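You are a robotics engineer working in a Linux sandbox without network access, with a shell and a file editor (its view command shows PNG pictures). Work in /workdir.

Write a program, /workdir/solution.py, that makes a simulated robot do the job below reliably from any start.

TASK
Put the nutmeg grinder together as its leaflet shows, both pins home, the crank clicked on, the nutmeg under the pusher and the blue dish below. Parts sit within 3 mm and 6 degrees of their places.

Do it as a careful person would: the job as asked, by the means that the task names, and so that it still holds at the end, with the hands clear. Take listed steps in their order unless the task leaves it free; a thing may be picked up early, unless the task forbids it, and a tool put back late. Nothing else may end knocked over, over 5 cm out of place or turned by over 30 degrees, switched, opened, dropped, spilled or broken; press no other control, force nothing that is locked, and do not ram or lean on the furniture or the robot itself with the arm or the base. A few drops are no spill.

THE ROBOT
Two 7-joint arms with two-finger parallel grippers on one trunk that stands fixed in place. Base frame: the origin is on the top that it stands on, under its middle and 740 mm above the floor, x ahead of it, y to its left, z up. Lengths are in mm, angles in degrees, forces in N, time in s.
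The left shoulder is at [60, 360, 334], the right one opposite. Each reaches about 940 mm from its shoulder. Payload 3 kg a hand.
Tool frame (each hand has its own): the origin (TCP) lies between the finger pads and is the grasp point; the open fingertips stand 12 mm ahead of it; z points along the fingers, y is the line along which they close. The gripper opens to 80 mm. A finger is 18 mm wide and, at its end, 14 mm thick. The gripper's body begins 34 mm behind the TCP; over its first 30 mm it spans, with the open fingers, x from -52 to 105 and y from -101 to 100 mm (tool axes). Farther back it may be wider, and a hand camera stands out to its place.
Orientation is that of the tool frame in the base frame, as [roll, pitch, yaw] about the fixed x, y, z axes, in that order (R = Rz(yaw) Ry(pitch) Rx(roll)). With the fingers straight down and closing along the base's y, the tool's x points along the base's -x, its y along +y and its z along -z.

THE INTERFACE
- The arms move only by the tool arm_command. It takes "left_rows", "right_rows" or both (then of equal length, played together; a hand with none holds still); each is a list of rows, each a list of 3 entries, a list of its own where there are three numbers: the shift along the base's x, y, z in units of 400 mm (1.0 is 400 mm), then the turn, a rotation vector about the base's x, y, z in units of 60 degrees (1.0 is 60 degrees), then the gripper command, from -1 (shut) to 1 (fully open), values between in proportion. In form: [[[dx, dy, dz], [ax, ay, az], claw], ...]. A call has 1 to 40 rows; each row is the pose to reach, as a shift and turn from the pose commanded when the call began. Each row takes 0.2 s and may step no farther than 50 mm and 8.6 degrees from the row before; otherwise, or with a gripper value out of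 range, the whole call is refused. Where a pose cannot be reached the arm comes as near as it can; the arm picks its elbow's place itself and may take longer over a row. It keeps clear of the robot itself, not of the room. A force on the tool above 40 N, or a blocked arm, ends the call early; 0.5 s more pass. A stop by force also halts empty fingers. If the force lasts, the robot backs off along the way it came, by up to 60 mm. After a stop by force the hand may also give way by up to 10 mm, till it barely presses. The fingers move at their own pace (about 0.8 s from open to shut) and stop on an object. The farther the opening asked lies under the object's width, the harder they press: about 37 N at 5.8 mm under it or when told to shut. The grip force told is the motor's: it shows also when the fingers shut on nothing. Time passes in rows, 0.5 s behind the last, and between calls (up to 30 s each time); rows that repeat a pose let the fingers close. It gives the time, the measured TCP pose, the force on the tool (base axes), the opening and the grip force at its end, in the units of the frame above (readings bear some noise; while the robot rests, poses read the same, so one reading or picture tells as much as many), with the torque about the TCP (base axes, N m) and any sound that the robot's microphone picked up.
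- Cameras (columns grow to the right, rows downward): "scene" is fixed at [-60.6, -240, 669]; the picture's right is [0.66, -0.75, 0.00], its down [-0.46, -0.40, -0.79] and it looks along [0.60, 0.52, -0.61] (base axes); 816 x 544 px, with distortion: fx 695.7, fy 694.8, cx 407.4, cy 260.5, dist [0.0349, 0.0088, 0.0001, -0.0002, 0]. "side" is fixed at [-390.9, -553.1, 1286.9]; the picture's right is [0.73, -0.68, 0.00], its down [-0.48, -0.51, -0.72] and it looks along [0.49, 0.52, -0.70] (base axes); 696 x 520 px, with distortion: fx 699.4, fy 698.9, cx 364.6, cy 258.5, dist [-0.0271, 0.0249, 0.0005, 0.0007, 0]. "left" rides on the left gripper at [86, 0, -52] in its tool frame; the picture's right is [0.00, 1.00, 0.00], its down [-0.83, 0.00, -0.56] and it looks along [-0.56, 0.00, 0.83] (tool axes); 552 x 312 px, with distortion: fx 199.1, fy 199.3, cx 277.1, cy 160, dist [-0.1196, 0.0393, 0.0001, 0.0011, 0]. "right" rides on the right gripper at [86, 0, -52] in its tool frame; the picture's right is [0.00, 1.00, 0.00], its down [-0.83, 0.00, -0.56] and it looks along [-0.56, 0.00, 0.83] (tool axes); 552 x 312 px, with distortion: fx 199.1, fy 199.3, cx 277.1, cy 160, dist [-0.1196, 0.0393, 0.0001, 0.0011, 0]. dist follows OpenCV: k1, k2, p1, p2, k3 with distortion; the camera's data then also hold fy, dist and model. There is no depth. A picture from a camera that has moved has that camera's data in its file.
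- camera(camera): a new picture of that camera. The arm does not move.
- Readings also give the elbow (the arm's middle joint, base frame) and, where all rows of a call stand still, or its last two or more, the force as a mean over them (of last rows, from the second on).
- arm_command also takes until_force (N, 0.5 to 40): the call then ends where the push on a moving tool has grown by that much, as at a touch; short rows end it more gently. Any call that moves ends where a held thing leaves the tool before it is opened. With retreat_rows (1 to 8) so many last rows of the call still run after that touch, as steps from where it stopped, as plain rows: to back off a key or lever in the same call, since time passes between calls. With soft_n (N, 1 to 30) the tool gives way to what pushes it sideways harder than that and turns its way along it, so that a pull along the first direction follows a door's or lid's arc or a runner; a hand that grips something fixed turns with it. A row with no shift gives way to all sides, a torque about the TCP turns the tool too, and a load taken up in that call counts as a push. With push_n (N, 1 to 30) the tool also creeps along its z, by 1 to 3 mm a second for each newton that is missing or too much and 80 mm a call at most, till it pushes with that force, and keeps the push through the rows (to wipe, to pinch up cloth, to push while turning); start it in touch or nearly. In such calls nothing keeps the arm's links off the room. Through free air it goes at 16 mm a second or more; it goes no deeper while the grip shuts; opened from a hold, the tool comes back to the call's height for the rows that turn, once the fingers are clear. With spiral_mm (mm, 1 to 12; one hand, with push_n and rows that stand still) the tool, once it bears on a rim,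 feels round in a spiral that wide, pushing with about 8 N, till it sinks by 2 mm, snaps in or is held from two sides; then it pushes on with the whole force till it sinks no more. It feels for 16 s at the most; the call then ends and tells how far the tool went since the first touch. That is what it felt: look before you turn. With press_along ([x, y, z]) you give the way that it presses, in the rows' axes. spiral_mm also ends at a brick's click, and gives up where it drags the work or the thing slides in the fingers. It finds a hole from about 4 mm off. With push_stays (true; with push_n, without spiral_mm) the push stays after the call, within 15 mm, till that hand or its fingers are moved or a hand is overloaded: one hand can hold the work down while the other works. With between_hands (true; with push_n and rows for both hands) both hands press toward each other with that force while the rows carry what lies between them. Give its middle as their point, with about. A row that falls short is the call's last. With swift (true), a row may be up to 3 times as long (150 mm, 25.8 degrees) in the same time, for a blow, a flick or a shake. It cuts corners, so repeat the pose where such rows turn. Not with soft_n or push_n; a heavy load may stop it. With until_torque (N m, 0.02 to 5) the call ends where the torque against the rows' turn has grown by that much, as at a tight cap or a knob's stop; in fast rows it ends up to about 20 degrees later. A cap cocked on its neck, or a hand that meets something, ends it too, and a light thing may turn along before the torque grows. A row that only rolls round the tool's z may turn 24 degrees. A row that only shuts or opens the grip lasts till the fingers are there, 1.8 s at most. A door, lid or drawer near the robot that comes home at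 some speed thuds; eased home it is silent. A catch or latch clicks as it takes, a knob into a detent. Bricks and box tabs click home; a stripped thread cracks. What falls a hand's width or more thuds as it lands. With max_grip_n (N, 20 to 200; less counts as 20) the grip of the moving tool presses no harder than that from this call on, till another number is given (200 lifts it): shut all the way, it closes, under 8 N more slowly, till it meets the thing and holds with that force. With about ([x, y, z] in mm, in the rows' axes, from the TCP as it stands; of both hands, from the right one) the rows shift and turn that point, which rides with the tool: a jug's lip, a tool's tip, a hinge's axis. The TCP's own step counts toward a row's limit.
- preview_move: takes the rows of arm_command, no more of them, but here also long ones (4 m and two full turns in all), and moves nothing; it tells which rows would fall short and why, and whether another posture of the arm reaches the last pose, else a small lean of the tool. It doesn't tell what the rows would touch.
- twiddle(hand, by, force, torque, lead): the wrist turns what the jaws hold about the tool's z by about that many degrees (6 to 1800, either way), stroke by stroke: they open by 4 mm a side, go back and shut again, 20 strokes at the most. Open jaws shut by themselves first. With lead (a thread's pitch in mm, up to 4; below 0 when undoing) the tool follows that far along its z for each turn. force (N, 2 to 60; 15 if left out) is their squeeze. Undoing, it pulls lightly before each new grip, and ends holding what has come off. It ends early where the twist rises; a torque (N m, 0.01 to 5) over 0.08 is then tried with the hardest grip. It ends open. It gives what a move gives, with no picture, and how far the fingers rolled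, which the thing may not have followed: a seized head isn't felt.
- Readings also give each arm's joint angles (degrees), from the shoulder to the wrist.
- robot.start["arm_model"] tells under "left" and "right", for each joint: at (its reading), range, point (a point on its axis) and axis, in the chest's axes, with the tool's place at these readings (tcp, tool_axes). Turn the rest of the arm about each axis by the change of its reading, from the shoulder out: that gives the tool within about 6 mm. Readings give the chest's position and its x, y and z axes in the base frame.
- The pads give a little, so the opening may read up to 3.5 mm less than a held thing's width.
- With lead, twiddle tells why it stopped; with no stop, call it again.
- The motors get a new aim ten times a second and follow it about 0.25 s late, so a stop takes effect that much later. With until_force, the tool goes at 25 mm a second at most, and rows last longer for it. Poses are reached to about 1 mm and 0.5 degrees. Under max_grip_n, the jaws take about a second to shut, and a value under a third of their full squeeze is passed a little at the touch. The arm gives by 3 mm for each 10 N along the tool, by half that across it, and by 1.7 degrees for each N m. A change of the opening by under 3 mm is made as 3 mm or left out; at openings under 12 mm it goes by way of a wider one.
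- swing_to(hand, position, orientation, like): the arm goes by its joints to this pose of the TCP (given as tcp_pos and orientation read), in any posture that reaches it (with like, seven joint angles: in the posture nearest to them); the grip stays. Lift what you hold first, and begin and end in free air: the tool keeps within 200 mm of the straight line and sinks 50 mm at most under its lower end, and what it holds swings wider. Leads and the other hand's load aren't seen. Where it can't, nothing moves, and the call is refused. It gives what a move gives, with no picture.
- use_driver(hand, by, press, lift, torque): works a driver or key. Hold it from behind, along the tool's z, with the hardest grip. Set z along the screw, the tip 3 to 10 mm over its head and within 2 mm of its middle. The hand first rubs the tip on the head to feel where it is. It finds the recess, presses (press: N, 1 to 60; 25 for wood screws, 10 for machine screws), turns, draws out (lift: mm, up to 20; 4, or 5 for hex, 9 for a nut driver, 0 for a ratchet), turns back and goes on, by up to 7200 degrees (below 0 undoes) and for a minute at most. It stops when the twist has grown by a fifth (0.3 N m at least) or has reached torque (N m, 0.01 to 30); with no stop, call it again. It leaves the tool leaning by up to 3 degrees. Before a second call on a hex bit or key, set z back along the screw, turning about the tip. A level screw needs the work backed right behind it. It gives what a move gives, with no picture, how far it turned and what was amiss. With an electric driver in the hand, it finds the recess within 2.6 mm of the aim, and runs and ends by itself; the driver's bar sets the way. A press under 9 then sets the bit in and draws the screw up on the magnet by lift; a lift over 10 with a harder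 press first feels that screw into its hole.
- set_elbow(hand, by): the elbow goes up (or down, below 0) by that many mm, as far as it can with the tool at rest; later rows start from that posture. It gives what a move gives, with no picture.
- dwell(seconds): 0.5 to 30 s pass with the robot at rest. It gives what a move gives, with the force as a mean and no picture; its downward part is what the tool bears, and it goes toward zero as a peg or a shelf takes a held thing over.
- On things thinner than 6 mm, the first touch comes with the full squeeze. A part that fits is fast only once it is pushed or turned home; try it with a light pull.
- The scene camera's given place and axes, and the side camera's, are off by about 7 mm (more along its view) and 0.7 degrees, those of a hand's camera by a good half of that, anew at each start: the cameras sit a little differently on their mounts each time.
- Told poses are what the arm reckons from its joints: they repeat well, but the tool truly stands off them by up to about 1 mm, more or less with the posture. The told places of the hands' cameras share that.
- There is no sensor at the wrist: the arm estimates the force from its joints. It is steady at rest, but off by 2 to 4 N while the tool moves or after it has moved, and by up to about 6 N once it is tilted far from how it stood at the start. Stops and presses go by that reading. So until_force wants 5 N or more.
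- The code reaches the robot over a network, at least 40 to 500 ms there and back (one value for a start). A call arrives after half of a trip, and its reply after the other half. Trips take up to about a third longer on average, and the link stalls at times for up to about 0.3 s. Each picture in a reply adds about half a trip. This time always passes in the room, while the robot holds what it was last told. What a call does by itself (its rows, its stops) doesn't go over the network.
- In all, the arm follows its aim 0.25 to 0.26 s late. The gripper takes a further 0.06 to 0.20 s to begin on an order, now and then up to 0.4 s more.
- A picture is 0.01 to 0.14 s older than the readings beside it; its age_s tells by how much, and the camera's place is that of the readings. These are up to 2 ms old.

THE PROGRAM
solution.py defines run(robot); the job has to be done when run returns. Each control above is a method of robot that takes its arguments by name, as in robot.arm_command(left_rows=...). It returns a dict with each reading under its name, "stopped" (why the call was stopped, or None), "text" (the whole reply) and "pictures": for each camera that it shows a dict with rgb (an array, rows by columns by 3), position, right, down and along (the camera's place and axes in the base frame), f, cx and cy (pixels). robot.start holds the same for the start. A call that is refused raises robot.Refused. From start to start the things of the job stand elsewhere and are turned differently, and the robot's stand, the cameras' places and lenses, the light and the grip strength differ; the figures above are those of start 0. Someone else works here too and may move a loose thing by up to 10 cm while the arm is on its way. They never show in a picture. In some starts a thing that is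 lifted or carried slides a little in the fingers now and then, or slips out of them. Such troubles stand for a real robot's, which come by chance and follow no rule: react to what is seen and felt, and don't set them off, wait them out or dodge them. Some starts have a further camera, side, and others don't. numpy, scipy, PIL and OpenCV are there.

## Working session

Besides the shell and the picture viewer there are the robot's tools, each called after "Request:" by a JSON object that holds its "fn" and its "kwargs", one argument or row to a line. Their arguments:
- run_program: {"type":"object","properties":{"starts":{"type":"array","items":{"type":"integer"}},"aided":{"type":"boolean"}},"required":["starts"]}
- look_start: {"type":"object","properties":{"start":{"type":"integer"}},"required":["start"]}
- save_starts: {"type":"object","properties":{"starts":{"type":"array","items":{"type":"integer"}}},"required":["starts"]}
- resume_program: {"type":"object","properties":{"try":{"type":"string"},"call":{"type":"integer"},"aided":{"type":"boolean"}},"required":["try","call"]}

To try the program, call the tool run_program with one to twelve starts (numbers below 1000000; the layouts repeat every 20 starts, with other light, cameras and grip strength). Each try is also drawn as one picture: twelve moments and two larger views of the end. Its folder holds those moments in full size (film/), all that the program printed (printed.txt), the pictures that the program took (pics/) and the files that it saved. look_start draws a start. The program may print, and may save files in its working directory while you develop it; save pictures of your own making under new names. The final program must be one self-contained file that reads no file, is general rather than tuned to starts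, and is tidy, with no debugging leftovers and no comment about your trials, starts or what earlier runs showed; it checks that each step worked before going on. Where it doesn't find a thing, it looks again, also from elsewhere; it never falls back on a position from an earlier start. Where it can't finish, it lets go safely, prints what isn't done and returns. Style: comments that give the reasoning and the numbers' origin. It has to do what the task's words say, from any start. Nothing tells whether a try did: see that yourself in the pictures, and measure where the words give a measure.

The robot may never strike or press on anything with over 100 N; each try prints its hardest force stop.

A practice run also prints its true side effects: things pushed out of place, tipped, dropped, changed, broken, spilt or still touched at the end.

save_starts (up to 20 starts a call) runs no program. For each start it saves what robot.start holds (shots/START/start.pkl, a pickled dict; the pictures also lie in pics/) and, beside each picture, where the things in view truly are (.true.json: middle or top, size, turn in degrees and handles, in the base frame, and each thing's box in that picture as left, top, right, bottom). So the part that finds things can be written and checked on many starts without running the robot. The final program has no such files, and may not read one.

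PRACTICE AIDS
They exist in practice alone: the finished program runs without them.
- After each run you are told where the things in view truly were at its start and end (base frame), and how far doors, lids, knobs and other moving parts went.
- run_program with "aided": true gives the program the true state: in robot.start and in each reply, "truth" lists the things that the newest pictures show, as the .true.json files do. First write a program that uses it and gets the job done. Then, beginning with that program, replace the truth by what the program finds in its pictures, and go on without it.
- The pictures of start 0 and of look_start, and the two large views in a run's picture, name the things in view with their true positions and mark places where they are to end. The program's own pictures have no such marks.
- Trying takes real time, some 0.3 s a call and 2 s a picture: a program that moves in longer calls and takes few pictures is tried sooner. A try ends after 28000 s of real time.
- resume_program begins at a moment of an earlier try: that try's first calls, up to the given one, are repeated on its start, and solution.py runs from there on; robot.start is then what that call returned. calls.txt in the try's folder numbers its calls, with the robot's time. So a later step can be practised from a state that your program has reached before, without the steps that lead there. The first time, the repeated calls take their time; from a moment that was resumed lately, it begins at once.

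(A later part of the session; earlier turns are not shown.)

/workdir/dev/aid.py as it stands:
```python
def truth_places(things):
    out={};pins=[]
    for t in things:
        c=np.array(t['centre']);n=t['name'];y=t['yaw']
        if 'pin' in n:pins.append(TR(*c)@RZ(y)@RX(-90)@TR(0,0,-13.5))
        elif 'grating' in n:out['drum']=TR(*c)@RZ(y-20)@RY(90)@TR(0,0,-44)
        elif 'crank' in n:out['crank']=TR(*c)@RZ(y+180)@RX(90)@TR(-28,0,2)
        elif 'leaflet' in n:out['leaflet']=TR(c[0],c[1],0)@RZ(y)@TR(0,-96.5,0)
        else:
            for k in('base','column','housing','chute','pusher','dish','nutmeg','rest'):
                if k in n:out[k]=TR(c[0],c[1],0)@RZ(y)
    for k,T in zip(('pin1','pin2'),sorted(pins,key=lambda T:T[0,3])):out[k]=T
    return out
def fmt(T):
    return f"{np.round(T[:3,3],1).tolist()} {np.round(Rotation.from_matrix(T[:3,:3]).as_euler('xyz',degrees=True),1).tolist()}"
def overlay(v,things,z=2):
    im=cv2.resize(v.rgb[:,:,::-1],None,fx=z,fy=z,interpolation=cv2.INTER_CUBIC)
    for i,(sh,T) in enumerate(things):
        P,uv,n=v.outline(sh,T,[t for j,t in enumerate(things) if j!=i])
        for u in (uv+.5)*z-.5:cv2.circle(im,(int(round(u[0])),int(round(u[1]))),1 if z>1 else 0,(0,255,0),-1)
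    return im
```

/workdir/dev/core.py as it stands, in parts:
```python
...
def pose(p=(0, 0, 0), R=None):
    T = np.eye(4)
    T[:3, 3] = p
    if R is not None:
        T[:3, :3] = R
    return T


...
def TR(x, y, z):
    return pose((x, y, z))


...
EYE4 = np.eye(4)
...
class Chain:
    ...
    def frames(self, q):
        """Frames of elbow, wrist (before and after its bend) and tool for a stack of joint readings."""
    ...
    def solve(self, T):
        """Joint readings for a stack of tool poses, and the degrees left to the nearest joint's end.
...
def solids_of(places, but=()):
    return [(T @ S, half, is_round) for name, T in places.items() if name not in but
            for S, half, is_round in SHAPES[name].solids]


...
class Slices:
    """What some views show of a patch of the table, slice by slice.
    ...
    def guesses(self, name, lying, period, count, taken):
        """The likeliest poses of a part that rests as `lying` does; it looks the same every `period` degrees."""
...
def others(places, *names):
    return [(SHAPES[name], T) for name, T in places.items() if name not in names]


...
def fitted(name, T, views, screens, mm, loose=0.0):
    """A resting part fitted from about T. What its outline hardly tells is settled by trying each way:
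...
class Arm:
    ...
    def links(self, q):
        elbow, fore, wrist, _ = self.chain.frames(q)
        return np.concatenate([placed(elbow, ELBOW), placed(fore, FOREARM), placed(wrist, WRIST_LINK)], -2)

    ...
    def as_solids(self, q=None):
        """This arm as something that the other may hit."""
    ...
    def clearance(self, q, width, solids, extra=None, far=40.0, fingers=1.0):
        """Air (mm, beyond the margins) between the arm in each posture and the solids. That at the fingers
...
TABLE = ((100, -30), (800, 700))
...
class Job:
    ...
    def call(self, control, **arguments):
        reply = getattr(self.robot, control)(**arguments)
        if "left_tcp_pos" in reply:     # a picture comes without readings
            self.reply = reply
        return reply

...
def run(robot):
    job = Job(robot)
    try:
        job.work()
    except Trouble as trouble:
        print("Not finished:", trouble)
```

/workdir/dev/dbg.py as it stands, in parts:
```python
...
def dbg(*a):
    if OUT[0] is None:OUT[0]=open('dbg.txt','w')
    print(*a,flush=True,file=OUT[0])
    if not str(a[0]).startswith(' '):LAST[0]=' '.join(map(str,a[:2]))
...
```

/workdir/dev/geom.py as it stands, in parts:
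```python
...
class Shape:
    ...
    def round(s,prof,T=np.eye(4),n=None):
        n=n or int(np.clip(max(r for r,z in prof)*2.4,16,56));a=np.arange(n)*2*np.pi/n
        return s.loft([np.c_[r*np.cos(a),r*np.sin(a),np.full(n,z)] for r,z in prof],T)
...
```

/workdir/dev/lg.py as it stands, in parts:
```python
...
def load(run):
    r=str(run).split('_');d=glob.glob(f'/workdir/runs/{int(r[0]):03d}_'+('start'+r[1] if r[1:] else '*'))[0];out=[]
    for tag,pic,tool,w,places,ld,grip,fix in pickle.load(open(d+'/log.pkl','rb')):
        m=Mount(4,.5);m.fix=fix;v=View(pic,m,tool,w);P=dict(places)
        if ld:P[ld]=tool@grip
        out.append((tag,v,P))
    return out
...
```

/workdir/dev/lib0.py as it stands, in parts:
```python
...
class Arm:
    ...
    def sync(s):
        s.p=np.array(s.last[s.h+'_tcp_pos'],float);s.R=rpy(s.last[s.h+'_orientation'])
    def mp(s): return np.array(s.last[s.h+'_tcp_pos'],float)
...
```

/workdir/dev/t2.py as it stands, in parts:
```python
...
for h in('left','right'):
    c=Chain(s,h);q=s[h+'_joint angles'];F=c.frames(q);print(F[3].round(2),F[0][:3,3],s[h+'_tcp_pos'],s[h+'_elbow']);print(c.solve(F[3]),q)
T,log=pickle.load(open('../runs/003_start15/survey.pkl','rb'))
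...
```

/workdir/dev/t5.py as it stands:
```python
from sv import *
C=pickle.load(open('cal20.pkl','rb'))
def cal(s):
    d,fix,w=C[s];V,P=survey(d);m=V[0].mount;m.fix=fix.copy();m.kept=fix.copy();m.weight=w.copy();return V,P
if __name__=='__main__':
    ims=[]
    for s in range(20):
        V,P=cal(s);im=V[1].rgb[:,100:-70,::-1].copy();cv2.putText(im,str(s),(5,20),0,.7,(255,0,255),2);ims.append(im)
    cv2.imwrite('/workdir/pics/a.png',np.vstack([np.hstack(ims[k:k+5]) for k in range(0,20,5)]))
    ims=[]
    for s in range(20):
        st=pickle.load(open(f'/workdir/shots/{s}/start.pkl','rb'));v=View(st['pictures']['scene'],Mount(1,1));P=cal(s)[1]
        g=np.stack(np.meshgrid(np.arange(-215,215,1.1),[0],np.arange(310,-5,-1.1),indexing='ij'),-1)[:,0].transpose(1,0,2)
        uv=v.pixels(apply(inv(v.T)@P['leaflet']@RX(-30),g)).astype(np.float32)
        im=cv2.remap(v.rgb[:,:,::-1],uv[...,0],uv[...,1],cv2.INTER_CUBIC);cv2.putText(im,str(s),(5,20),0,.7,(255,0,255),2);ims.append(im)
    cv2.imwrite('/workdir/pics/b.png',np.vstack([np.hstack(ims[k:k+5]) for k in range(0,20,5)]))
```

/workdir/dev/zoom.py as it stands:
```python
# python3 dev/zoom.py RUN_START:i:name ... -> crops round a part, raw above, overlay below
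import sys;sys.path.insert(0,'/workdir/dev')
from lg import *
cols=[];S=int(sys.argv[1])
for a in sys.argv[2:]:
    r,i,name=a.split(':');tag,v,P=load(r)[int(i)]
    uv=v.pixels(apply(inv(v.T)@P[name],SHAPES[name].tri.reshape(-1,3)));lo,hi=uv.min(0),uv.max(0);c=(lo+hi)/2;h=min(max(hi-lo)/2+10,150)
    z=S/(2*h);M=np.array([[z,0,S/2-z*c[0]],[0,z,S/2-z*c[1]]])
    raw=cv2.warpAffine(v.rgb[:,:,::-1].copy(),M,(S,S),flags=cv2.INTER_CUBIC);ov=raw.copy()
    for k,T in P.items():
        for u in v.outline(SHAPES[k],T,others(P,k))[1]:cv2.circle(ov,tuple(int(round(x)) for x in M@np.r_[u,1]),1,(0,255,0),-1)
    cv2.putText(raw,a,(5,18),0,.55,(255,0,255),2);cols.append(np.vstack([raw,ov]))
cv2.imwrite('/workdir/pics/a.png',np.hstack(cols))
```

Request:
{"fn": "run_program", "kwargs": {
  "starts": [4,0,2,1,5,7],
  "aided": true
}}

```text
start 4: the program ran to its end; ended at 493 s after 305 calls; force stops 0; side effects: grater crank is still touched; picture: runs/031_start4/film.png
truly, at the start (base frame, mm): iron grinder base middle [396.0, 313.0, 20.0], turned -4.0 degrees; square column middle [265.0, 282.0, 40.0], turned 33.0 degrees; lock pin middle [427.0, 154.0, 19.0], turned 1.0 degrees; grinder housing middle [192.0, 266.0, 47.0], turned -170.0 degrees; lock pin middle [477.0, 155.0, 19.0], turned 1.0 degrees; grating drum middle [552.0, 170.0, 39.0], turned -159.0 degrees; feed chute middle [526.0, 295.0, 21.0], turned 55.0 degrees; round nutmeg middle [238.0, 149.0, 11.0], turned 119.0 degrees; wooden pusher middle [598.0, 317.0, 30.0], turned -32.0 degrees; blue catch dish middle [682.0, 348.0, 12.0], turned 124.0 degrees; red grinder crank middle [294.0, 184.0, 14.0], turned -87.0 degrees; drum rest middle [492.0, 169.0, 11.0], turned 1.0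 degrees; grinder leaflet middle [445.0, 554.0, 133.0], turned 0.0 degrees
truly, at the end (base frame, mm): iron grinder base middle [396.0, 313.0, 20.0], turned -4.0 degrees; square column middle [363.0, 315.0, 56.0], turned -4.0 degrees; lock pin middle [362.0, 306.0, 29.0], turned -4.0 degrees; grinder housing middle [360.0, 315.0, 119.0], turned -3.0 degrees; lock pin middle [362.0, 306.0, 83.0], turned -5.0 degrees; grating drum middle [360.0, 316.0, 124.0], turned -75.0 degrees; feed chute middle [526.0, 295.0, 21.0], turned 55.0 degrees; round nutmeg middle [238.0, 149.0, 11.0], turned 119.0 degrees; wooden pusher middle [598.0, 317.0, 30.0], turned -32.0 degrees; blue catch dish middle [682.0, 348.0, 12.0], turned 124.0 degrees; red grinder crank middle [294.0, 183.0, 34.0], turned -87.0 degrees; drum rest middle [492.0, 169.0, 11.0], turned 1.0 degrees; grinder leaflet middle [445.0, 554.0, 133.0], turned 0.0 degrees; black dome cap middle [-132.0, 110.0, 9.0], turned 90.0 degrees
Not finished: the right arm finds no clear way

start 0: the program ran to its end; ended at 258 s after 167 calls; force stops 0; side effects: grater pin is still touched; picture: runs/031_start0/film.png
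truly, at the start (base frame, mm): iron grinder base middle [438.0, 352.0, 20.0], turned 0.0 degrees; square column middle [305.0, 348.0, 40.0], turned 3.0 degrees; lock pin middle [385.0, 148.0, 19.0], turned 11.0 degrees; grinder housing middle [184.0, 179.0, 47.0], turned -108.0 degrees; lock pin middle [434.0, 157.0, 19.0], turned 11.0 degrees; grating drum middle [505.0, 185.0, 39.0], turned -149.0 degrees; feed chute middle [656.0, 302.0, 21.0], turned 90.0 degrees; round nutmeg middle [228.0, 291.0, 11.0], turned 177.0 degrees; wooden pusher middle [355.0, 443.0, 30.0], turned 177.0 degrees; blue catch dish middle [568.0, 309.0, 12.0], turned -136.0 degrees; red grinder crank middle [265.0, 178.0, 14.0], turned -90.0 degrees; grinder leaflet middle [452.0, 581.0, 133.0], turned 0.0 degrees; drum rest middle [446.0, 174.0, 11.0], turned 11.0 degrees
truly, at the end (base frame, mm): iron grinder base middle [438.0, 352.0, 20.0], turned 0.0 degrees; square column middle [404.0, 353.0, 56.0], turned 0.0 degrees; lock pin middle [404.0, 284.0, 37.0], turned 0.0 degrees; grinder housing middle [184.0, 179.0, 47.0], turned -108.0 degrees; lock pin middle [434.0, 157.0, 19.0], turned 11.0 degrees; grating drum middle [505.0, 185.0, 39.0], turned -148.0 degrees; feed chute middle [656.0, 302.0, 21.0], turned 90.0 degrees; round nutmeg middle [228.0, 291.0, 11.0], turned 177.0 degrees; wooden pusher middle [531.0, 443.0, 30.0], turned -135.0 degrees; blue catch dish middle [568.0, 309.0, 12.0], turned -136.0 degrees; red grinder crank middle [265.0, 178.0, 14.0], turned -90.0 degrees; drum rest middle [446.0, 174.0, 11.0], turned 11.0 degrees; grinder leaflet middle [452.0, 581.0, 133.0], turned 0.0 degrees
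Not finished: the pin1 does not go in

start 2: the program ran to its end; ended at 525 s after 319 calls; force stops 0; side effects: grater crank is still touched; picture: runs/031_start2/film.png
truly, at the start (base frame, mm): iron grinder base middle [365.0, 346.0, 20.0], turned 139.0 degrees; square column middle [198.0, 375.0, 40.0], turned -179.0 degrees; lock pin middle [412.0, 158.0, 19.0], turned 2.0 degrees; grinder housing middle [173.0, 231.0, 47.0], turned -96.0 degrees; lock pin middle [462.0, 159.0, 19.0], turned 2.0 degrees; grating drum middle [537.0, 176.0, 39.0], turned -158.0 degrees; feed chute middle [638.0, 117.0, 21.0], turned -89.0 degrees; round nutmeg middle [170.0, 134.0, 11.0], turned 114.0 degrees; wooden pusher middle [689.0, 405.0, 30.0], turned -67.0 degrees; blue catch dish middle [618.0, 364.0, 12.0], turned -168.0 degrees; red grinder crank middle [263.0, 152.0, 14.0], turned -89.0 degrees; grinder leaflet middle [452.0, 560.0, 133.0], turned 0.0 degrees; drum rest middle [477.0, 174.0, 11.0], turned 2.0 degrees
truly, at the end (base frame, mm): iron grinder base middle [365.0, 347.0, 20.0], turned 0.0 degrees; square column middle [332.0, 346.0, 56.0], turned -180.0 degrees; lock pin middle [332.0, 337.0, 29.0], turned 1.0 degrees; grinder housing middle [329.0, 347.0, 119.0], turned 0.0 degrees; lock pin middle [331.0, 338.0, 83.0], turned 1.0 degrees; grating drum middle [328.0, 347.0, 124.0], turned -61.0 degrees; feed chute middle [638.0, 117.0, 21.0], turned -89.0 degrees; round nutmeg middle [170.0, 134.0, 11.0], turned 114.0 degrees; wooden pusher middle [689.0, 405.0, 30.0], turned -67.0 degrees; blue catch dish middle [618.0, 364.0, 12.0], turned -168.0 degrees; red grinder crank middle [269.0, 152.0, 15.0], turned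 -96.0 degrees; drum rest middle [477.0, 174.0, 11.0], turned 2.0 degrees; grinder leaflet middle [452.0, 560.0, 133.0], turned 0.0 degrees
Not finished: the crank slipped out of the fingers

start 1: the program ran to its end; ended at 130 s after 46 calls; force stops 0; side effects: none; picture: runs/031_start1/film.png
truly, at the start (base frame, mm): iron grinder base middle [433.0, 438.0, 20.0], turned -90.0 degrees; square column middle [195.0, 451.0, 40.0], turned -121.0 degrees; lock pin middle [418.0, 267.0, 19.0], turned 0.0 degrees; grinder housing middle [280.0, 418.0, 47.0], turned -80.0 degrees; lock pin middle [468.0, 267.0, 19.0], turned 0.0 degrees; grating drum middle [543.0, 282.0, 39.0], turned -160.0 degrees; feed chute middle [583.0, 497.0, 21.0], turned 6.0 degrees; round nutmeg middle [337.0, 228.0, 11.0], turned -141.0 degrees; wooden pusher middle [563.0, 383.0, 30.0], turned 100.0 degrees; blue catch dish middle [640.0, 418.0, 12.0], turned -56.0 degrees; red grinder crank middle [272.0, 296.0, 14.0], turned -89.0 degrees; grinder leaflet middle [396.0, 647.0, 133.0], turned -2.0 degrees; drum rest middle [483.0, 282.0, 11.0], turned 0.0 degrees
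truly, at the end (base frame, mm): iron grinder base middle [433.0, 438.0, 20.0], turned -90.0 degrees; square column middle [195.0, 451.0, 40.0], turned -121.0 degrees; lock pin middle [418.0, 267.0, 19.0], turned 0.0 degrees; grinder housing middle [280.0, 418.0, 47.0], turned -80.0 degrees; lock pin middle [468.0, 267.0, 19.0], turned 0.0 degrees; grating drum middle [543.0, 282.0, 39.0], turned -160.0 degrees; feed chute middle [583.0, 497.0, 21.0], turned 6.0 degrees; round nutmeg middle [337.0, 228.0, 11.0], turned -141.0 degrees; wooden pusher middle [563.0, 383.0, 30.0], turned 100.0 degrees; blue catch dish middle [640.0, 418.0, 12.0], turned -56.0 degrees; red grinder crank middle [272.0, 296.0, 14.0], turned -89.0 degrees; drum rest middle [483.0, 282.0, 11.0], turned 0.0 degrees; grinder leaflet middle [396.0, 647.0, 133.0], turned -2.0 degrees
Not finished: not found: rest

start 5: the program ran to its end; ended at 154 s after 59 calls; force stops 0; side effects: none; picture: runs/031_start5/film.png
truly, at the start (base frame, mm): iron grinder base middle [465.0, 355.0, 20.0], turned 2.0 degrees; square column middle [209.0, 343.0, 40.0], turned 177.0 degrees; lock pin middle [382.0, 156.0, 19.0], turned -2.0 degrees; grinder housing middle [313.0, 404.0, 47.0], turned -64.0 degrees; lock pin middle [432.0, 155.0, 19.0], turned -2.0 degrees; grating drum middle [507.0, 167.0, 39.0], turned -161.0 degrees; feed chute middle [325.0, 322.0, 21.0], turned 75.0 degrees; round nutmeg middle [532.0, 270.0, 11.0], turned 108.0 degrees; wooden pusher middle [588.0, 416.0, 30.0], turned -3.0 degrees; blue catch dish middle [625.0, 311.0, 12.0], turned -129.0 degrees; red grinder crank middle [246.0, 227.0, 14.0], turned -91.0 degrees; grinder leaflet middle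 [398.0, 576.0, 133.0], turned 2.0 degrees; drum rest middle [447.0, 169.0, 11.0], turned -2.0 degrees
truly, at the end (base frame, mm): iron grinder base middle [444.0, 354.0, 20.0], turned 2.0 degrees; square column middle [209.0, 343.0, 40.0], turned 177.0 degrees; lock pin middle [382.0, 156.0, 19.0], turned -2.0 degrees; grinder housing middle [313.0, 404.0, 47.0], turned -64.0 degrees; lock pin middle [432.0, 155.0, 19.0], turned -2.0 degrees; grating drum middle [507.0, 167.0, 39.0], turned -161.0 degrees; feed chute middle [325.0, 322.0, 21.0], turned 75.0 degrees; round nutmeg middle [532.0, 270.0, 11.0], turned 108.0 degrees; wooden pusher middle [588.0, 416.0, 30.0], turned -3.0 degrees; blue catch dish middle [625.0, 311.0, 12.0], turned -129.0 degrees; red grinder crank middle [246.0, 227.0, 14.0], turned -91.0 degrees; grinder leaflet middle [398.0, 576.0, 133.0], turned 2.0 degrees; drum rest middle [447.0, 169.0, 11.0], turned -2.0 degrees; black dome cap middle [-132.0, 110.0, 9.0], turned 90.0 degrees
Not finished: the right arm did not get where it was sent (None)

start 7: the program ran to its end; ended at 311 s after 165 calls; force stops 0; side effects: grater pin is still touched; grater pusher is still touched; picture: runs/031_start7/film.png
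truly, at the start (base frame, mm): iron grinder base middle [425.0, 376.0, 20.0], turned -10.0 degrees; square column middle [271.0, 382.0, 40.0], turned 24.0 degrees; lock pin middle [385.0, 147.0, 19.0], turned -1.0 degrees; grinder housing middle [219.0, 306.0, 47.0], turned -47.0 degrees; lock pin middle [435.0, 146.0, 19.0], turned -1.0 degrees; grating drum middle [510.0, 159.0, 39.0], turned -161.0 degrees; feed chute middle [405.0, 264.0, 21.0], turned 175.0 degrees; round nutmeg middle [330.0, 278.0, 11.0], turned -146.0 degrees; wooden pusher middle [545.0, 280.0, 30.0], turned -38.0 degrees; blue catch dish middle [656.0, 344.0, 12.0], turned 180.0 degrees; red grinder crank middle [243.0, 161.0, 14.0], turned -86.0 degrees; grinder leaflet middle [433.0, 570.0, 133.0], turned 0.0 degrees; drum rest middle [450.0, 160.0, 11.0], turned -1.0 degrees
truly, at the end (base frame, mm): iron grinder base middle [485.0, 376.0, 20.0], turned 15.0 degrees; square column middle [452.0, 367.0, 56.0], turned 15.0 degrees; lock pin middle [471.0, 300.0, 28.0], turned 16.0 degrees; grinder housing middle [219.0, 306.0, 47.0], turned -47.0 degrees; lock pin middle [435.0, 146.0, 19.0], turned -1.0 degrees; grating drum middle [510.0, 159.0, 39.0], turned -158.0 degrees; feed chute middle [405.0, 264.0, 21.0], turned 175.0 degrees; round nutmeg middle [330.0, 278.0, 11.0], turned -146.0 degrees; wooden pusher middle [552.0, 276.0, 34.0], turned -35.0 degrees; blue catch dish middle [656.0, 344.0, 12.0], turned 180.0 degrees; red grinder crank middle [243.0, 161.0, 14.0], turned -86.0 degrees; drum rest middle [450.0, 160.0, 11.0], turned -1.0 degrees; grinder leaflet middle [433.0, 570.0, 133.0], turned 0.0 degrees
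Not finished: the pin1 does not go in
```

```bash
cd /workdir; cat > dev/d.sh <<'E'
#!/bin/bash
# dev/d.sh RUN_START [from-pattern] [to-pattern]: short log, or the full one between patterns
f=runs/$(printf %03d $((10#${1%_*})))_start${1#*_}/dbg.txt
if [ -z "$2" ]; then grep -v '^cal\|push \|\[look\|  load\|  grinder\|  part\|truth-mine\|^found\|  before\|  grip' $f | cut -c1-170; else sed -n "/$2/,/${3:-^cpu}/p" $f | grep -v '  push ' | cut -c1-170; fi
E
chmod +x dev/d.sh; dev/d.sh 31_0; dev/d.sh 31_0 'take pin1' | head -60
```

```text
take pusher left 3.3 0 [355.0, 443.7, 53.9] [180.0, -10.0, -123.1] -> [529.8, 443.7, 53.9] [180.0, -10.0, -75.0]
  down [530.3, 443.6, 0.6] [-0.1, -0.4, 45.0] [0.1 0.3 0. ]
  stands [ 0.2  0.7  0.  -0.   0.  -0.1] 0.48
take column left 8.0 0 [304.5, 348.6, 70.0] [180.0, -30.0, -177.5] -> [403.6, 352.3, 86.0] [-180.0, -30.0, 180.0]
  peck 0 True 0.6 [ 0.4 -0. ] [-1.2 -0.5  0.8]
done column [1.3 0.3] 163.7
take pin1 left 2.9 0 [390.5, 117.0, 27.0] [180.0, -40.0, 101.2] -> [403.6, 313.1, 37.0] [-180.0, -40.0, 89.8]
  SLID
  peck 0 True 42.2 [ 0.3 -0.4] [-1.5 -1.6 -0.9]
  peck 1 True 42.2 [0.  0.1] [-1.9 -1.2 -1.5]
  peck 2 True 42.2 [-0.7 -0.3] [-1.6 -0.7 -1.8]
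  peck 3 True 42.4 [0.3 0.2] [-2.4 -1.7  1.4]
  peck 4 True 42.4 [-0.5 -0.8] [-1.4 -1.9 -0.6]
  peck 5 True 42.2 [-0.4  0.3] [-0.3 -0.9 -1.1]
  peck 6 True 42.2 [ 0.4 -1.2] [-1.4  0.  -0.8]
  peck 7 True 42.2 [1.5 0.4] [-0.9 -1.3  1.5]
  peck 8 True 42.2 [-1.5 -0.4] [-1.2 -1.6 -0.9]
  peck 9 True 42.8 [-0.5  0.6] [-1.7 -0.5  1.9]
  peck 10 True 42.2 [-0.  -1.5] [-2.1 -0.7 -2.1]
  peck 11 True 42.3 [-1.4  0. ] [-0.8  0.4 -2.3]
  peck 12 True 42.2 [ 1.3 -0.9] [-2.1  0.2 -1.7]
cpu 29
take pin1 left 2.9 0 [390.5, 117.0, 27.0] [180.0, -40.0, 101.2] -> [403.6, 313.1, 37.0] [-180.0, -40.0, 89.8]
  [look 22 call 89 t 170]
  before [-0.2  0.2 -0.   0.  -0.   0.6] 0.51 94
  grip 17.3 [-0.3  0.3 -1.2]
  [look 23 call 98 t 180]
  load pin1 [-0.2  0.  -0.  -0.3 -0.   0.2] 0.47 105 loose [-0.8 -0.   0.3 -0.4  0.3  0.4] 0.49 17.3
     truth-mine [ 0.1 -0.  -0.3] truth in tool [18.7  0.8 25.9]
  [look 24 call 100 t 184]
  load pin1 [-0.1 -0.1 -0.1 -0.1  0.   0.1] 0.52 106 loose [-0.6 -0.1  0.  -0.1  1.   0.2] 0.53 17.3
     truth-mine [0.  0.2 0.2] truth in tool [19.4  0.4 25.5]
  grinder [-0.  -0.6  0.   0.  -0.   0.2] 0.59 409
     truth-mine base [ 0.3  0.1 -0. ]
  [look 25 call 103 t 186]
  load pin1 [-0.1 -0.1  0.  -0.1 -0.   0.2] 0.48 106 loose [ -1.9  -0.    0.9  -0.  -10.7   0.1] 0.54 17.3
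     truth-mine [-0.2 -0.6 -0.4] truth in tool [18.2  0.3 25.6]
  grinder [-0.1  0.2  0.   0.  -0.   0. ] 0.61 404
     truth-mine base [ 0.5 -0.1 -0. ]
  [look 26 call 106 t 188]
  load pin1 [-0.2 -0.1 -0.  -0.1 -0.   0.1] 0.48 104 loose [ -2.3  -0.1   0.8   0.1 -10.3   0.1] 0.51 17.3
     truth-mine [-0.  -0.4  0.2] truth in tool [18.7  0.4 25.2]
  grinder [ 0.1 -0.2  0.   0.  -0.   0. ] 0.59 403
     truth-mine base [ 0.4  0.  -0. ]
  [look 27 call 109 t 191]
  load pin1 [-0.2 -0.1 -0.2 -0.1 -0.   0.1] 0.44 103 loose [ -2.   -0.1   0.5   0.1 -10.7   0.1] 0.58 17.3
  SLID
     truth-mine [0.1 3.3 7.4] truth in tool [19.2  0.5 25.7]
  grinder [-0.  -0.3  0.  -0.  -0.  -0.1] 0.61 410
     truth-mine base [ 0.4  0.3 -0. ]
  [look 28 call 112 t 193]
  load pin1 [ 0.  -0.1  0.1 -0.  -0.   0. ] 0.49 88 loose [ 0.4 -0.2 -0.4 -0.2 12.   0.3] 0.52 17.3
     truth-mine [0.3 1.9 7.4] truth in tool [18.9  0.7 26.2]
  grinder [-0.1  0.1 -0.   0.  -0.   0.1] 0.62 435
     truth-mine base [ 0.5  0.2 -0. ]
  peck 0 True 42.2 [ 0.3 -0.4] [-1.5 -1.6 -0.9]
  peck 1 True 42.2 [0.  0.1] [-1.9 -1.2 -1.5]
  peck 2 True 42.2 [-0.7 -0.3] [-1.6 -0.7 -1.8]
  peck 3 True 42.4 [0.3 0.2] [-2.4 -1.7  1.4]
  peck 4 True 42.4 [-0.5 -0.8] [-1.4 -1.9 -0.6]
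  peck 5 True 42.2 [-0.4  0.3] [-0.3 -0.9 -1.1]
  peck 6 True 42.2 [ 0.4 -1.2] [-1.4  0.  -0.8]
  peck 7 True 42.2 [1.5 0.4] [-0.9 -1.3  1.5]
  peck 8 True 42.2 [-1.5 -0.4] [-1.2 -1.6 -0.9]
  peck 9 True 42.8 [-0.5  0.6] [-1.7 -0.5  1.9]
  peck 10 True 42.2 [-0.  -1.5] [-2.1 -0.7 -2.1]
  peck 11 True 42.3 [-1.4  0. ] [-0.8  0.4 -2.3]
  peck 12 True 42.2 [ 1.3 -0.9] [-2.1  0.2 -1.7]
cpu 29
```

```bash
cd /workdir; dev/d.sh 31_7 | grep -v 'peck [2-9]'; dev/d.sh 31_7 'take pin1' | grep -v 'grinder\|base' | head -24; dev/d.sh 31_5;  dev/d.sh 31_2 | tail -12; dev/d.sh 31_2 'take crank';dev/d.sh 31_4 | tail -14
```

```text
take base left 2.0 0 [391.8, 381.3, 32.0] [180.0, -20.0, -99.9] -> [452.2, 366.2, 32.0] [180.0, -20.0, -75.0]
  down [484.3, 375.4, 0.4] [0.1, 0.0, 15.2] [ -1.   -2.6 -14.8]
  stands [-0.2  0.6  0.   0.   0.   0.2] 0.61
take column left 8.0 0 [271.3, 381.6, 70.0] [180.0, -40.0, -155.3] -> [452.0, 366.7, 86.0] [180.0, -40.0, -164.8]
  peck 0 True 0.1 [ 0.4 -0.1] [ 0.2  1.5 -1.9]
done column [0.9 0.2] 199.6
take pin1 left 0.7 0 [384.5, 114.9, 27.0] [180.0, -35.0, 88.5] -> [462.7, 329.3, 37.0] [-180.0, -35.0, 105.0]
  peck 0 True 42.8 [ 0.4 -1. ] [-0.9  2.6 -0.8]
  peck 1 True 41.7 [ 0.4 -1.2] [-1.6  1.   2.9]
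  peck 10 True 24.3 [-0.4 -2.3] [-3.1  3.4  2.3]
  peck 11 True 25.4 [-1.1 -2.1] [-1.4  3.2  0.4]
  peck 12 True 26.1 [ 0.1 -2.2] [-2.4  1.9 -1.5]
cpu 38
take pin1 left 0.7 0 [384.5, 114.9, 27.0] [180.0, -35.0, 88.5] -> [462.7, 329.3, 37.0] [-180.0, -35.0, 105.0]
  [look 22 call 90 t 207]
  before [ 0.3 -0.4 -0.   0.  -0.  -0.3] 0.51 94
  grip 17.4 [-2.   2.1 -1.4]
  [look 23 call 99 t 219]
  load pin1 [ 0.1 -0.   0.1  0.2  0.  -0.2] 0.47 107 loose [-0.4  0.   0.6  0.2  0.7 -0.4] 0.49 17.4
     truth-mine [-0.6  1.6 -0.2] truth in tool [22.3 -1.  25.4]
  [look 24 call 101 t 223]
  load pin1 [ 0.1 -0.1 -0.   0.2  0.1 -0.3] 0.41 108 loose [-0.1 -0.   0.1  0.3  1.  -0.5] 0.45 17.4
     truth-mine [-0.9  1.4  0.4] truth in tool [22.7 -1.  24.8]
  [look 25 call 104 t 226]
  load pin1 [ 0.1 -0.1  0.   0.3  0.  -0.3] 0.44 107 loose [-0.5 -0.   0.6  0.4  0.9 -0.5] 0.45 17.4
     truth-mine [-0.8  1.3 -0.4] truth in tool [22.1 -1.  25.4]
  [look 26 call 107 t 229]
  load pin1 [ 0.  -0.1 -0.   0.3  0.1 -0.3] 0.45 107 loose [-0.5 -0.1  0.4  0.4  0.9 -0.5] 0.46 17.4
     truth-mine [-0.1  1.4 -0. ] truth in tool [22.2 -0.4 25. ]
  [look 27 call 110 t 232]
  load pin1 [ 0.2 -0.1  0.2  0.3  0.  -0.3] 0.47 108 loose [-0.3 -0.1  1.   0.4  0.9 -0.4] 0.48 17.4
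     truth-mine [-0.5  0.6  0.2] truth in tool [21.9 -0.9 24.6]
  peck 0 True 42.8 [ 0.4 -1. ] [-0.9  2.6 -0.8]
  peck 1 True 41.7 [ 0.4 -1.2] [-1.6  1.   2.9]
  peck 2 True 31.0 [-1.5 -1.4] [-0.2  1.7  1.1]
  peck 3 True 28.0 [-0.2 -2. ] [-1.8  2.4  0.5]
  peck 4 True 17.8 [-1.8 -2.4] [-1.8  3.7 -1. ]
take base left 7.8 0 [431.1, 353.5, 32.0] [180.0, -20.0, 92.5] -> [411.0, 353.9, 32.0] [-180.0, -20.0, 91.9]
  down [444.1, 354.4, 1.1] [0.2, -0.1, 1.9] [ -1.2  -1.4 -15.7]
  stands [-0.8 -0.7  0.  -0.  -0.  -0.1] 0.64
take column right 7.8 0 [209.2, 343.5, 70.0] [180.0, 5.0, -2.2] -> [410.3, 353.2, 86.0] [-180.0, 5.0, -178.2]
   # 59 right hand out of reach, approached as far as the arm can: row 10 (row 10: the arm would meet the other arm; short by 19.0 mm and 4.0 degrees)
cpu 26
take housing right 8.0 0 [173.5, 229.5, 86.0] [-180.0, -10.0, 83.6] -> [332.5, 347.3, 158.7] [179.6, -10.2, -179.6]
  peck 0 False -0.3 [0.3 0. ] [-0.5 -1.1  6.9]
done housing [0.8 0.4] 296.2
take pin2 left 5.6 8 [464.0, 128.9, 27.0] [180.0, -55.0, 92.5] -> [331.5, 299.3, 90.6] [-179.3, -54.7, 88.9]
  peck 0 False -0.5 [0.3 0.4] [-2.4 -0.8 -0.9]
done pin2 [0. 0.] 393.8
take drum left 8.0 19 [564.2, 178.0, 40.0] [-180.0, -35.0, -178.2] -> [375.8, 347.1, 125.9] [179.8, -35.1, -179.4]
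  peck 0 False -0.1 [0.2 0.5] [-1.2 -0.4 -2.3]
done drum [0.9 0.6] 498.8
take crank right 8.0 0 [251.5, 180.6, 17.5] [-180.0, -5.0, 0.7] -> [264.5, 402.7, 127.6] [179.7, -5.0, 0.2]
   stop: arm_command stopped in row 4 (right hand): the held thing left the tool; the commanded pose is now the measured one
cpu 31
take crank right 8.0 0 [251.5, 180.6, 17.5] [-180.0, -5.0, 0.7] -> [264.5, 402.7, 127.6] [179.7, -5.0, 0.2]
  [look 53 call 311 t 514]
  before [-0.8 -0.5  0.  -0.   0.   0.1] 0.54 198
  grip 26.4 [3.1 0.5 1.6]
   stop: arm_command stopped in row 4 (right hand): the held thing left the tool; the commanded pose is now the measured one
cpu 31
take pin1 left 5.5 0 [427.7, 122.7, 27.0] [-180.0, -50.0, 91.9] -> [360.4, 276.0, 37.0] [-180.0, -50.0, 86.2]
  peck 0 True 0.4 [-0.1 -0.3] [-0.5  1.8  0.5]
done pin1 [0.7 1.2] 202.7
take housing right 8.0 0 [189.8, 265.7, 86.0] [180.0, -10.0, -169.2] -> [363.7, 315.5, 158.6] [-179.8, -9.7, -3.8]
  peck 0 False -0.4 [ 0.1 -1. ] [ 1.1 -0.4  3. ]
done housing [0.7 0.6] 262.5
take pin2 left 5.6 8 [477.8, 123.7, 27.0] [180.0, -55.0, 92.0] -> [360.3, 269.1, 90.8] [179.8, -55.2, 86.5]
  peck 0 False 0.2 [ 0.3 -0.5] [-0.2 -0.2  0.8]
done pin2 [0. 0.] 364.4
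take drum left 8.0 19 [578.7, 170.8, 40.0] [180.0, -35.0, -179.4] -> [406.9, 313.2, 125.6] [179.4, -35.1, 176.5]
  peck 0 False 0.1 [-0.6 -0.3] [ 0.7  1.  -0.2]
done drum [0.8 0.6] 467.4
take crank right 8.0 0 [279.9, 211.0, 17.4] [-180.0, -15.0, 2.6] -> [298.8, 374.8, 128.3] [179.6, -14.7, -3.1]
cpu 31
```

View /workdir/runs/031_start7/film.png

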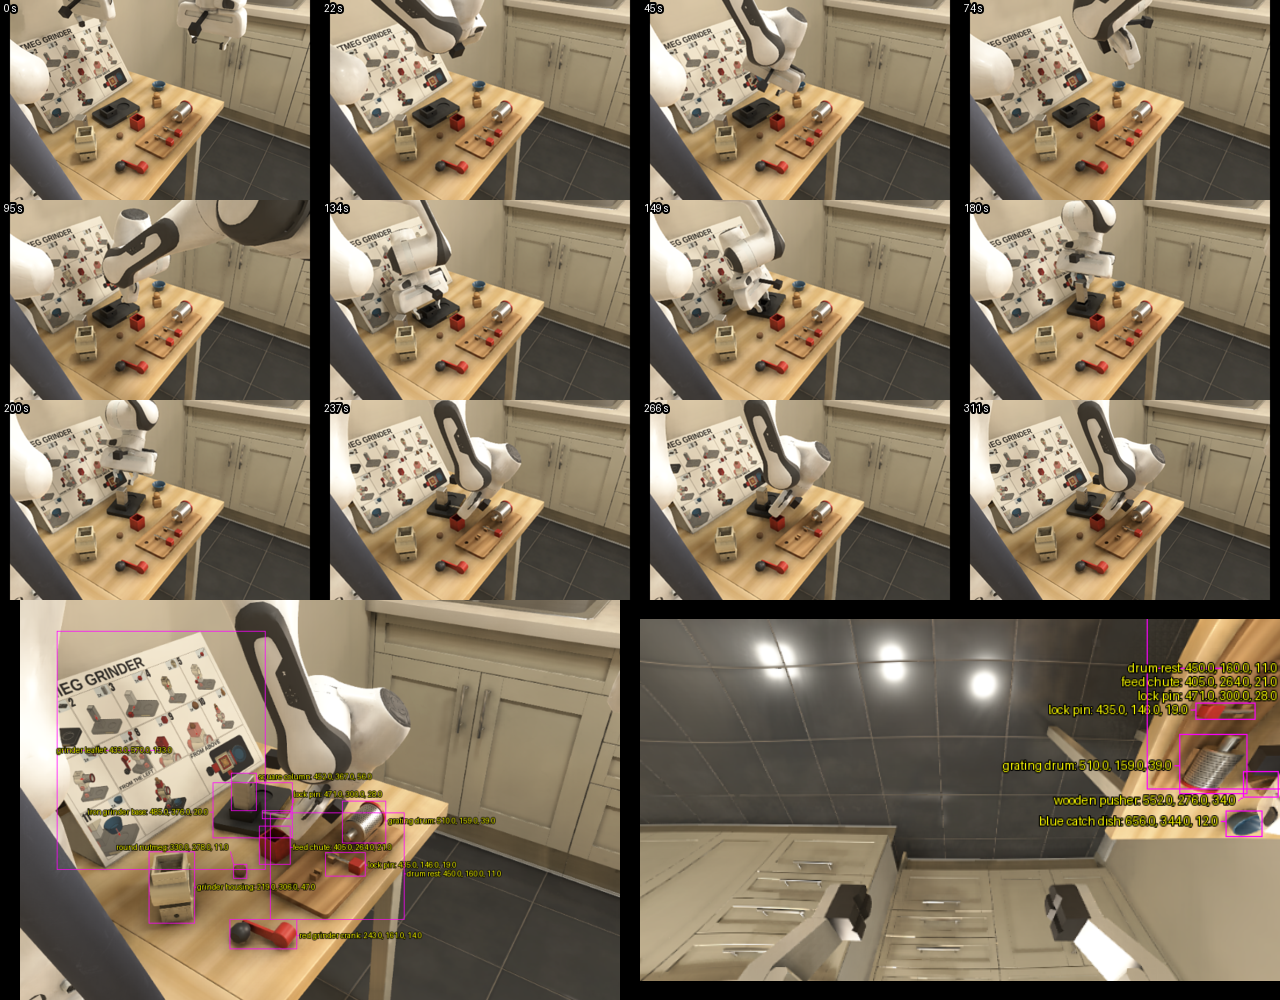

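```bash
cd /workdir; export OMP_NUM_THREADS=1 OPENBLAS_NUM_THREADS=1; cut -c1-330 runs/031_start1/dbg.txt | grep -v look; tail -4 runs/031_start2/calls.txt | cut -c1-400; cat > dev/t14.py <<'E'
from lg import *
L=load('31_1');V=[l[1] for l in L[:6]];m=V[0].mount;m.fix=L[7][1].mount.fix.copy();m.kept=m.fix.copy();m.weight=m.at_first*100
for v in V:v.mount=m
P=L[7][2];print({n:T[:2,3].round().tolist() for n,T in P.items()})
S=Slices(V,*TABLE,1.5)
for known in ({},{n:P[n] for n in('base','dish','chute','leaflet')}):
  for sc,T in S.guesses('rest',EYE4,360,4,solids_of(known)):
    b=fitted('rest',T,V,others(known),4);print(round(sc,2),fmt(T),round(b.score,2),b.points)
E
python3 dev/t14.py
```

```text
cal [array([ 1.37,  1.56,  0.81, -0.12,  0.04, -0.29]), array([0., 0., 0., 0., 0., 0.])] {'base': 0.66, 'dish': 0.45, 'chute': 0.56}
cal [array([ 1.14,  1.87,  0.74, -0.1 ,  0.09, -0.29]), array([0., 0., 0., 0., 0., 0.])] {'base': 0.66, 'dish': 0.46, 'chute': 0.55, 'crank': 0.61, 'housing': 0.54, 'pin1': 0.52, 'pin2': 0.54, 'drum': 0.48, 'column': 0.42, 'pusher': 0.47, 'nutmeg': 0.68}
cal [array([ 1.15,  2.12,  0.93, -0.07,  0.09, -0.27]), array([0., 0., 0., 0., 0., 0.])] {'base': 0.64, 'dish': 0.45, 'chute': 0.54, 'crank': 0.62, 'housing': 0.55, 'pin1': 0.53, 'pin2': 0.54, 'drum': 0.47, 'column': 0.45, 'pusher': 0.48, 'nutmeg': 0.67}
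cal [array([ 1.15,  2.12,  0.94, -0.07,  0.09, -0.27]), array([0., 0., 0., 0., 0., 0.])] {'base': 0.64, 'dish': 0.45, 'chute': 0.54, 'crank': 0.62, 'housing': 0.55, 'pin1': 0.53, 'pin2': 0.54, 'drum': 0.47, 'column': 0.45, 'pusher': 0.48, 'nutmeg': 0.67}
cal [array([ 1.1 ,  2.17,  1.06, -0.07,  0.09, -0.27]), array([0., 0., 0., 0., 0., 0.])] {'base': 0.63, 'dish': 0.45, 'chute': 0.54, 'crank': 0.6, 'housing': 0.55, 'pin1': 0.53, 'pin2': 0.53, 'drum': 0.46, 'column': 0.45, 'pusher': 0.47, 'nutmeg': 0.66}
cal [array([ 1.11,  2.18,  1.06, -0.07,  0.09, -0.27]), array([0., 0., 0., 0., 0., 0.])] {'base': 0.63, 'dish': 0.45, 'chute': 0.54, 'crank': 0.6, 'housing': 0.55, 'pin1': 0.53, 'pin2': 0.53, 'drum': 0.46, 'column': 0.45, 'pusher': 0.47, 'nutmeg': 0.66}
cpu 32
316 521.2 s arm_command
317 522.6 s arm_command
318 523.5 s arm_command
319 525.4 s arm_command
{'base': [434.0, 439.0], 'dish': [642.0, 419.0], 'chute': [584.0, 498.0], 'leaflet': [394.0, 551.0], 'crank': [274.0, 269.0], 'housing': [281.0, 417.0], 'pin1': [469.0, 254.0], 'pin2': [419.0, 254.0], 'drum': [588.0, 282.0], 'column': [195.0, 451.0], 'pusher': [564.0, 384.0], 'nutmeg': [337.0, 228.0]}
0.4 [482.5, 277.5, 0.0] [0.0, 0.0, -2.1] 0.37 2144
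0.13 [540.0, 282.5, 0.0] [0.0, 0.0, 0.0] 0.33 1893
0.12 [277.5, 232.5, 0.0] [0.0, 0.0, 180.0] 0.36 1754
0.12 [427.5, 280.0, 0.0] [0.0, 0.0, 0.0] 0.36 2164
0.4 [482.5, 277.5, 0.0] [0.0, 0.0, -2.1] 0.37 2144
0.13 [540.0, 282.5, 0.0] [0.0, 0.0, 0.0] 0.33 1893
0.12 [277.5, 232.5, 0.0] [0.0, 0.0, 180.0] 0.36 1754
0.12 [427.5, 280.0, 0.0] [0.0, 0.0, 0.0] 0.36 2164
```

```bash
cd /workdir; export OMP_NUM_THREADS=1 OPENBLAS_NUM_THREADS=1; cat >> dev/t14.py <<'E'
print()
T=S.guesses('rest',EYE4,360,4,[])[0][1]
for kn in (known,P):
 for mm in(4,7,10):
    b=fitted('rest',T,V,others(kn),mm);print(mm,fmt(b.T),round(b.score,2),b.points)
b=fitted('rest',TR(483.5,282.5,0),V,others(P),2);print(fmt(b.T),round(b.score,2),b.points)
E
python3 dev/t14.py | tail -7; python3 dev/zoom.py 500 31_1:1:pin1 31_1:4:pin1 31_2:53:crank
```

```text
4 [483.3, 279.7, -0.0] [0.0, 0.0, -1.6] 0.37 2144
7 [483.4, 280.1, -0.0] [0.0, 0.0, -1.3] 0.38 2146
10 [483.7, 280.8, 0.0] [0.0, 0.0, -0.9] 0.42 2149
4 [483.4, 279.7, -0.0] [0.0, 0.0, -1.6] 0.37 2087
7 [483.5, 280.1, -0.0] [0.0, 0.0, -1.3] 0.38 2084
10 [483.7, 280.8, 0.0] [0.0, 0.0, -0.9] 0.42 2073
[483.6, 281.6, 0.0] [-0.0, -0.0, -0.1] 0.47 2066Traceback (most recent call last):
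  File "/workdir/dev/zoom.py", line 7, in <module>
    uv=v.pixels(apply(inv(v.T)@P[name],SHAPES[name].tri.reshape(-1,3)));lo,hi=uv.min(0),uv.max(0);c=(lo+hi)/2;h=min(max(hi-lo)/2+10,150)
                               ~^^^^^^
KeyError: 'pin1'
```

View /workdir/pics/a.png

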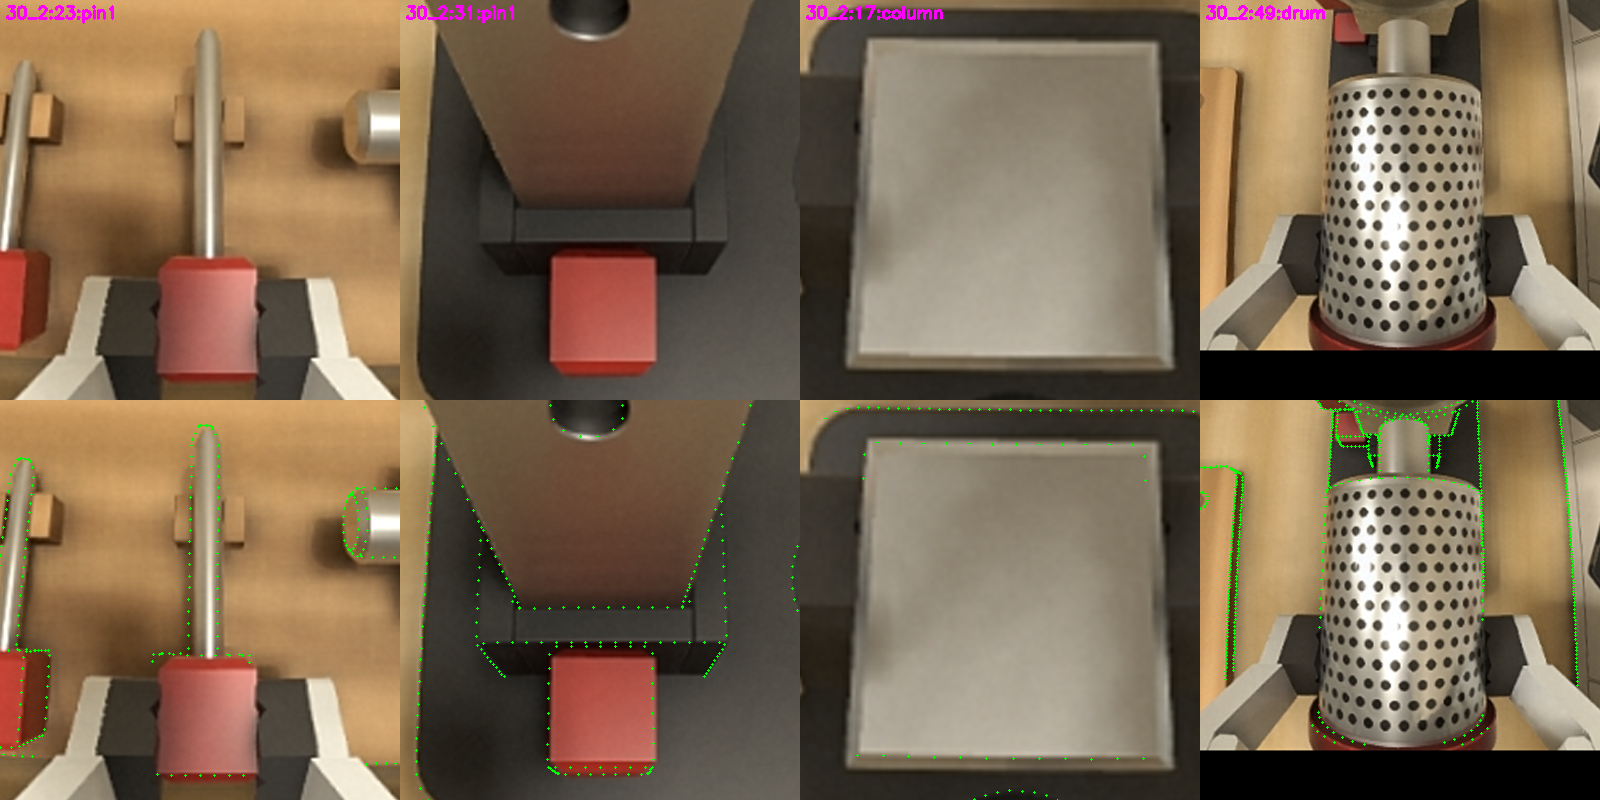

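```bash
cd /workdir; export OMP_NUM_THREADS=1 OPENBLAS_NUM_THREADS=1; cat dev/t9.py; cat > dev/off.py <<'E'
# offline job from a logged look
from lg import *
import time
class FakeRobot:
    def __init__(s,n):s.start=pickle.load(open(f'/workdir/shots/{n%20}/start.pkl','rb'))
def rpy(p,o):return pose(p,Rotation.from_euler('xyz',o,degrees=True).as_matrix())
def put(j,arm,T):
    q=arm.chain.solve(T)[0][0];j.reply=dict(j.reply);h=arm.hand
    j.reply[h+'_tcp_pos']=T[:3,3];j.reply[h+'_orientation']=Rotation.from_matrix(T[:3,:3]).as_euler('xyz',degrees=True);j.reply[h+'_joint angles']=q
def job(run,i=-1):
    d=glob.glob('/workdir/runs/%03d_start%s'%(int(run.split('_')[0]),run.split('_')[1]))[0]
    tag,pic,tool,w,places,ld,grip,fix=pickle.load(open(d+'/log.pkl','rb'))[i]
    j=Job(FakeRobot(int(run.split('_')[1])));j.places=dict(places)
    for a in j.arms:put(j,a,a.parking)
    return j,tool,ld,grip
E
cat > dev/t15.py <<'E'
from off import *
j,tool,ld,grip=job('31_5');T=rpy([209.2,343.5,70],[180,5,-2.2])@TR(0,0,-40)
q=j.right.chain.solve(T)[0][0];print(q.round(),j.left.parked.round())
e,f,w,t=j.right.chain.frames(q);print('right elbow',e[:3,3].round(),'wrist',f[:3,3].round(),'j7',(w@TR(-88,0,0))[:3,3].round())
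e2,f2,w2,t2=j.left.chain.frames(j.left.parked);print('left elbow',e2[:3,3].round(),'wrist',f2[:3,3].round(),'j7',(w2@TR(-88,0,0))[:3,3].round())
print(j.right.clearance(q[None],50,j.left.as_solids(),far=200))
B=j.right.links(q);print((np.linalg.norm(B[:,:3]-j.left.chain.shoulder,axis=1)-B[:,3]).round())
E
python3 dev/t15.py; tail -3 runs/031_start5/calls.txt
```

```text
from t5 import *
import time,types
def world(s):
    P=truth_places([t for t in pickle.load(open(C[s][0]+'/truth.pkl','rb')) if t['centre'][0]>100]);P['housing']=P['housing']@TR(2,0,0)
    st=pickle.load(open(f'/workdir/shots/{s}/start.pkl','rb'));job=types.SimpleNamespace(robot=types.SimpleNamespace(start=st),reply=st,places=P)
    L,R=Arm(job,'left',PARKING['left']),Arm(job,'right',PARKING['right']);L.other,R.other=R,L
    return P,L,R
def desc(p):
    if not p:return 'NONE'
    T=p.goal.pose@p.grasp;t=np.degrees(np.arctan2(-T[2,0],-T[2,2]))
    return "R"*(p.arm.hand=="right")+f"{p.margin:.0f}/t{-t:.0f}"+(f"/s{p.goal.short}" if p.goal.cost else'')
def sim(s,P,L,R):
    t=time.time();A=(L,R);B=plan_base(A,P);o=[f'{s} {time.time()-t:.0f}s base {P["base"][:2,3].round()} {yaw_of(P["base"]):.0f}']
    if B:o.append(f'-> {(B.goal.pose-P["base"])[:2,3].round()} {yaw_of(B.goal.pose):.0f} {desc(B)}');P['base']=B.goal.pose
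    for n in SEATS:
        if lack(A,[n],P)>=UNDOABLE:
            t=time.time();p=plan_help(A,n,P,list(SEATS));m=p and p.name;o.append(f'[{n}: {m} {desc(p)} {p and p.goal.pose[:2,3].round()} {time.time()-t:.0f}s]')
            if p:P[m]=p.goal.pose
    for n in SEATS:
        st=built_up_to(n,P);p=plan_step(A,n,st);o.append(n[:4]+' '+desc(p))
    print(' '.join(o),flush=True)
if __name__=='__main__':
  for s in map(int,sys.argv[1:]):sim(s,*world(s))
[  77.   46.    0.   83.    6.   52. -105.] [ -4. -18.   0. 116.   0.  82.  86.]
right elbow [125. -83. 494.] wrist [205. 259. 318.] j7 [231. 343. 316.]
left elbow [ 41. 359. 660.] wrist [432. 384. 687.] j7 [520. 390. 687.]
[16.56464131]
[423. 404. 389. 545. 501. 288. 242. 199. 160. 129. 110. 216. 197. 185.
 116.  85.  63. 123. 115. 118. 111. 108. 116.]
57 141.4 s arm_command
58 149.6 s arm_command
59 154.3 s arm_command
```

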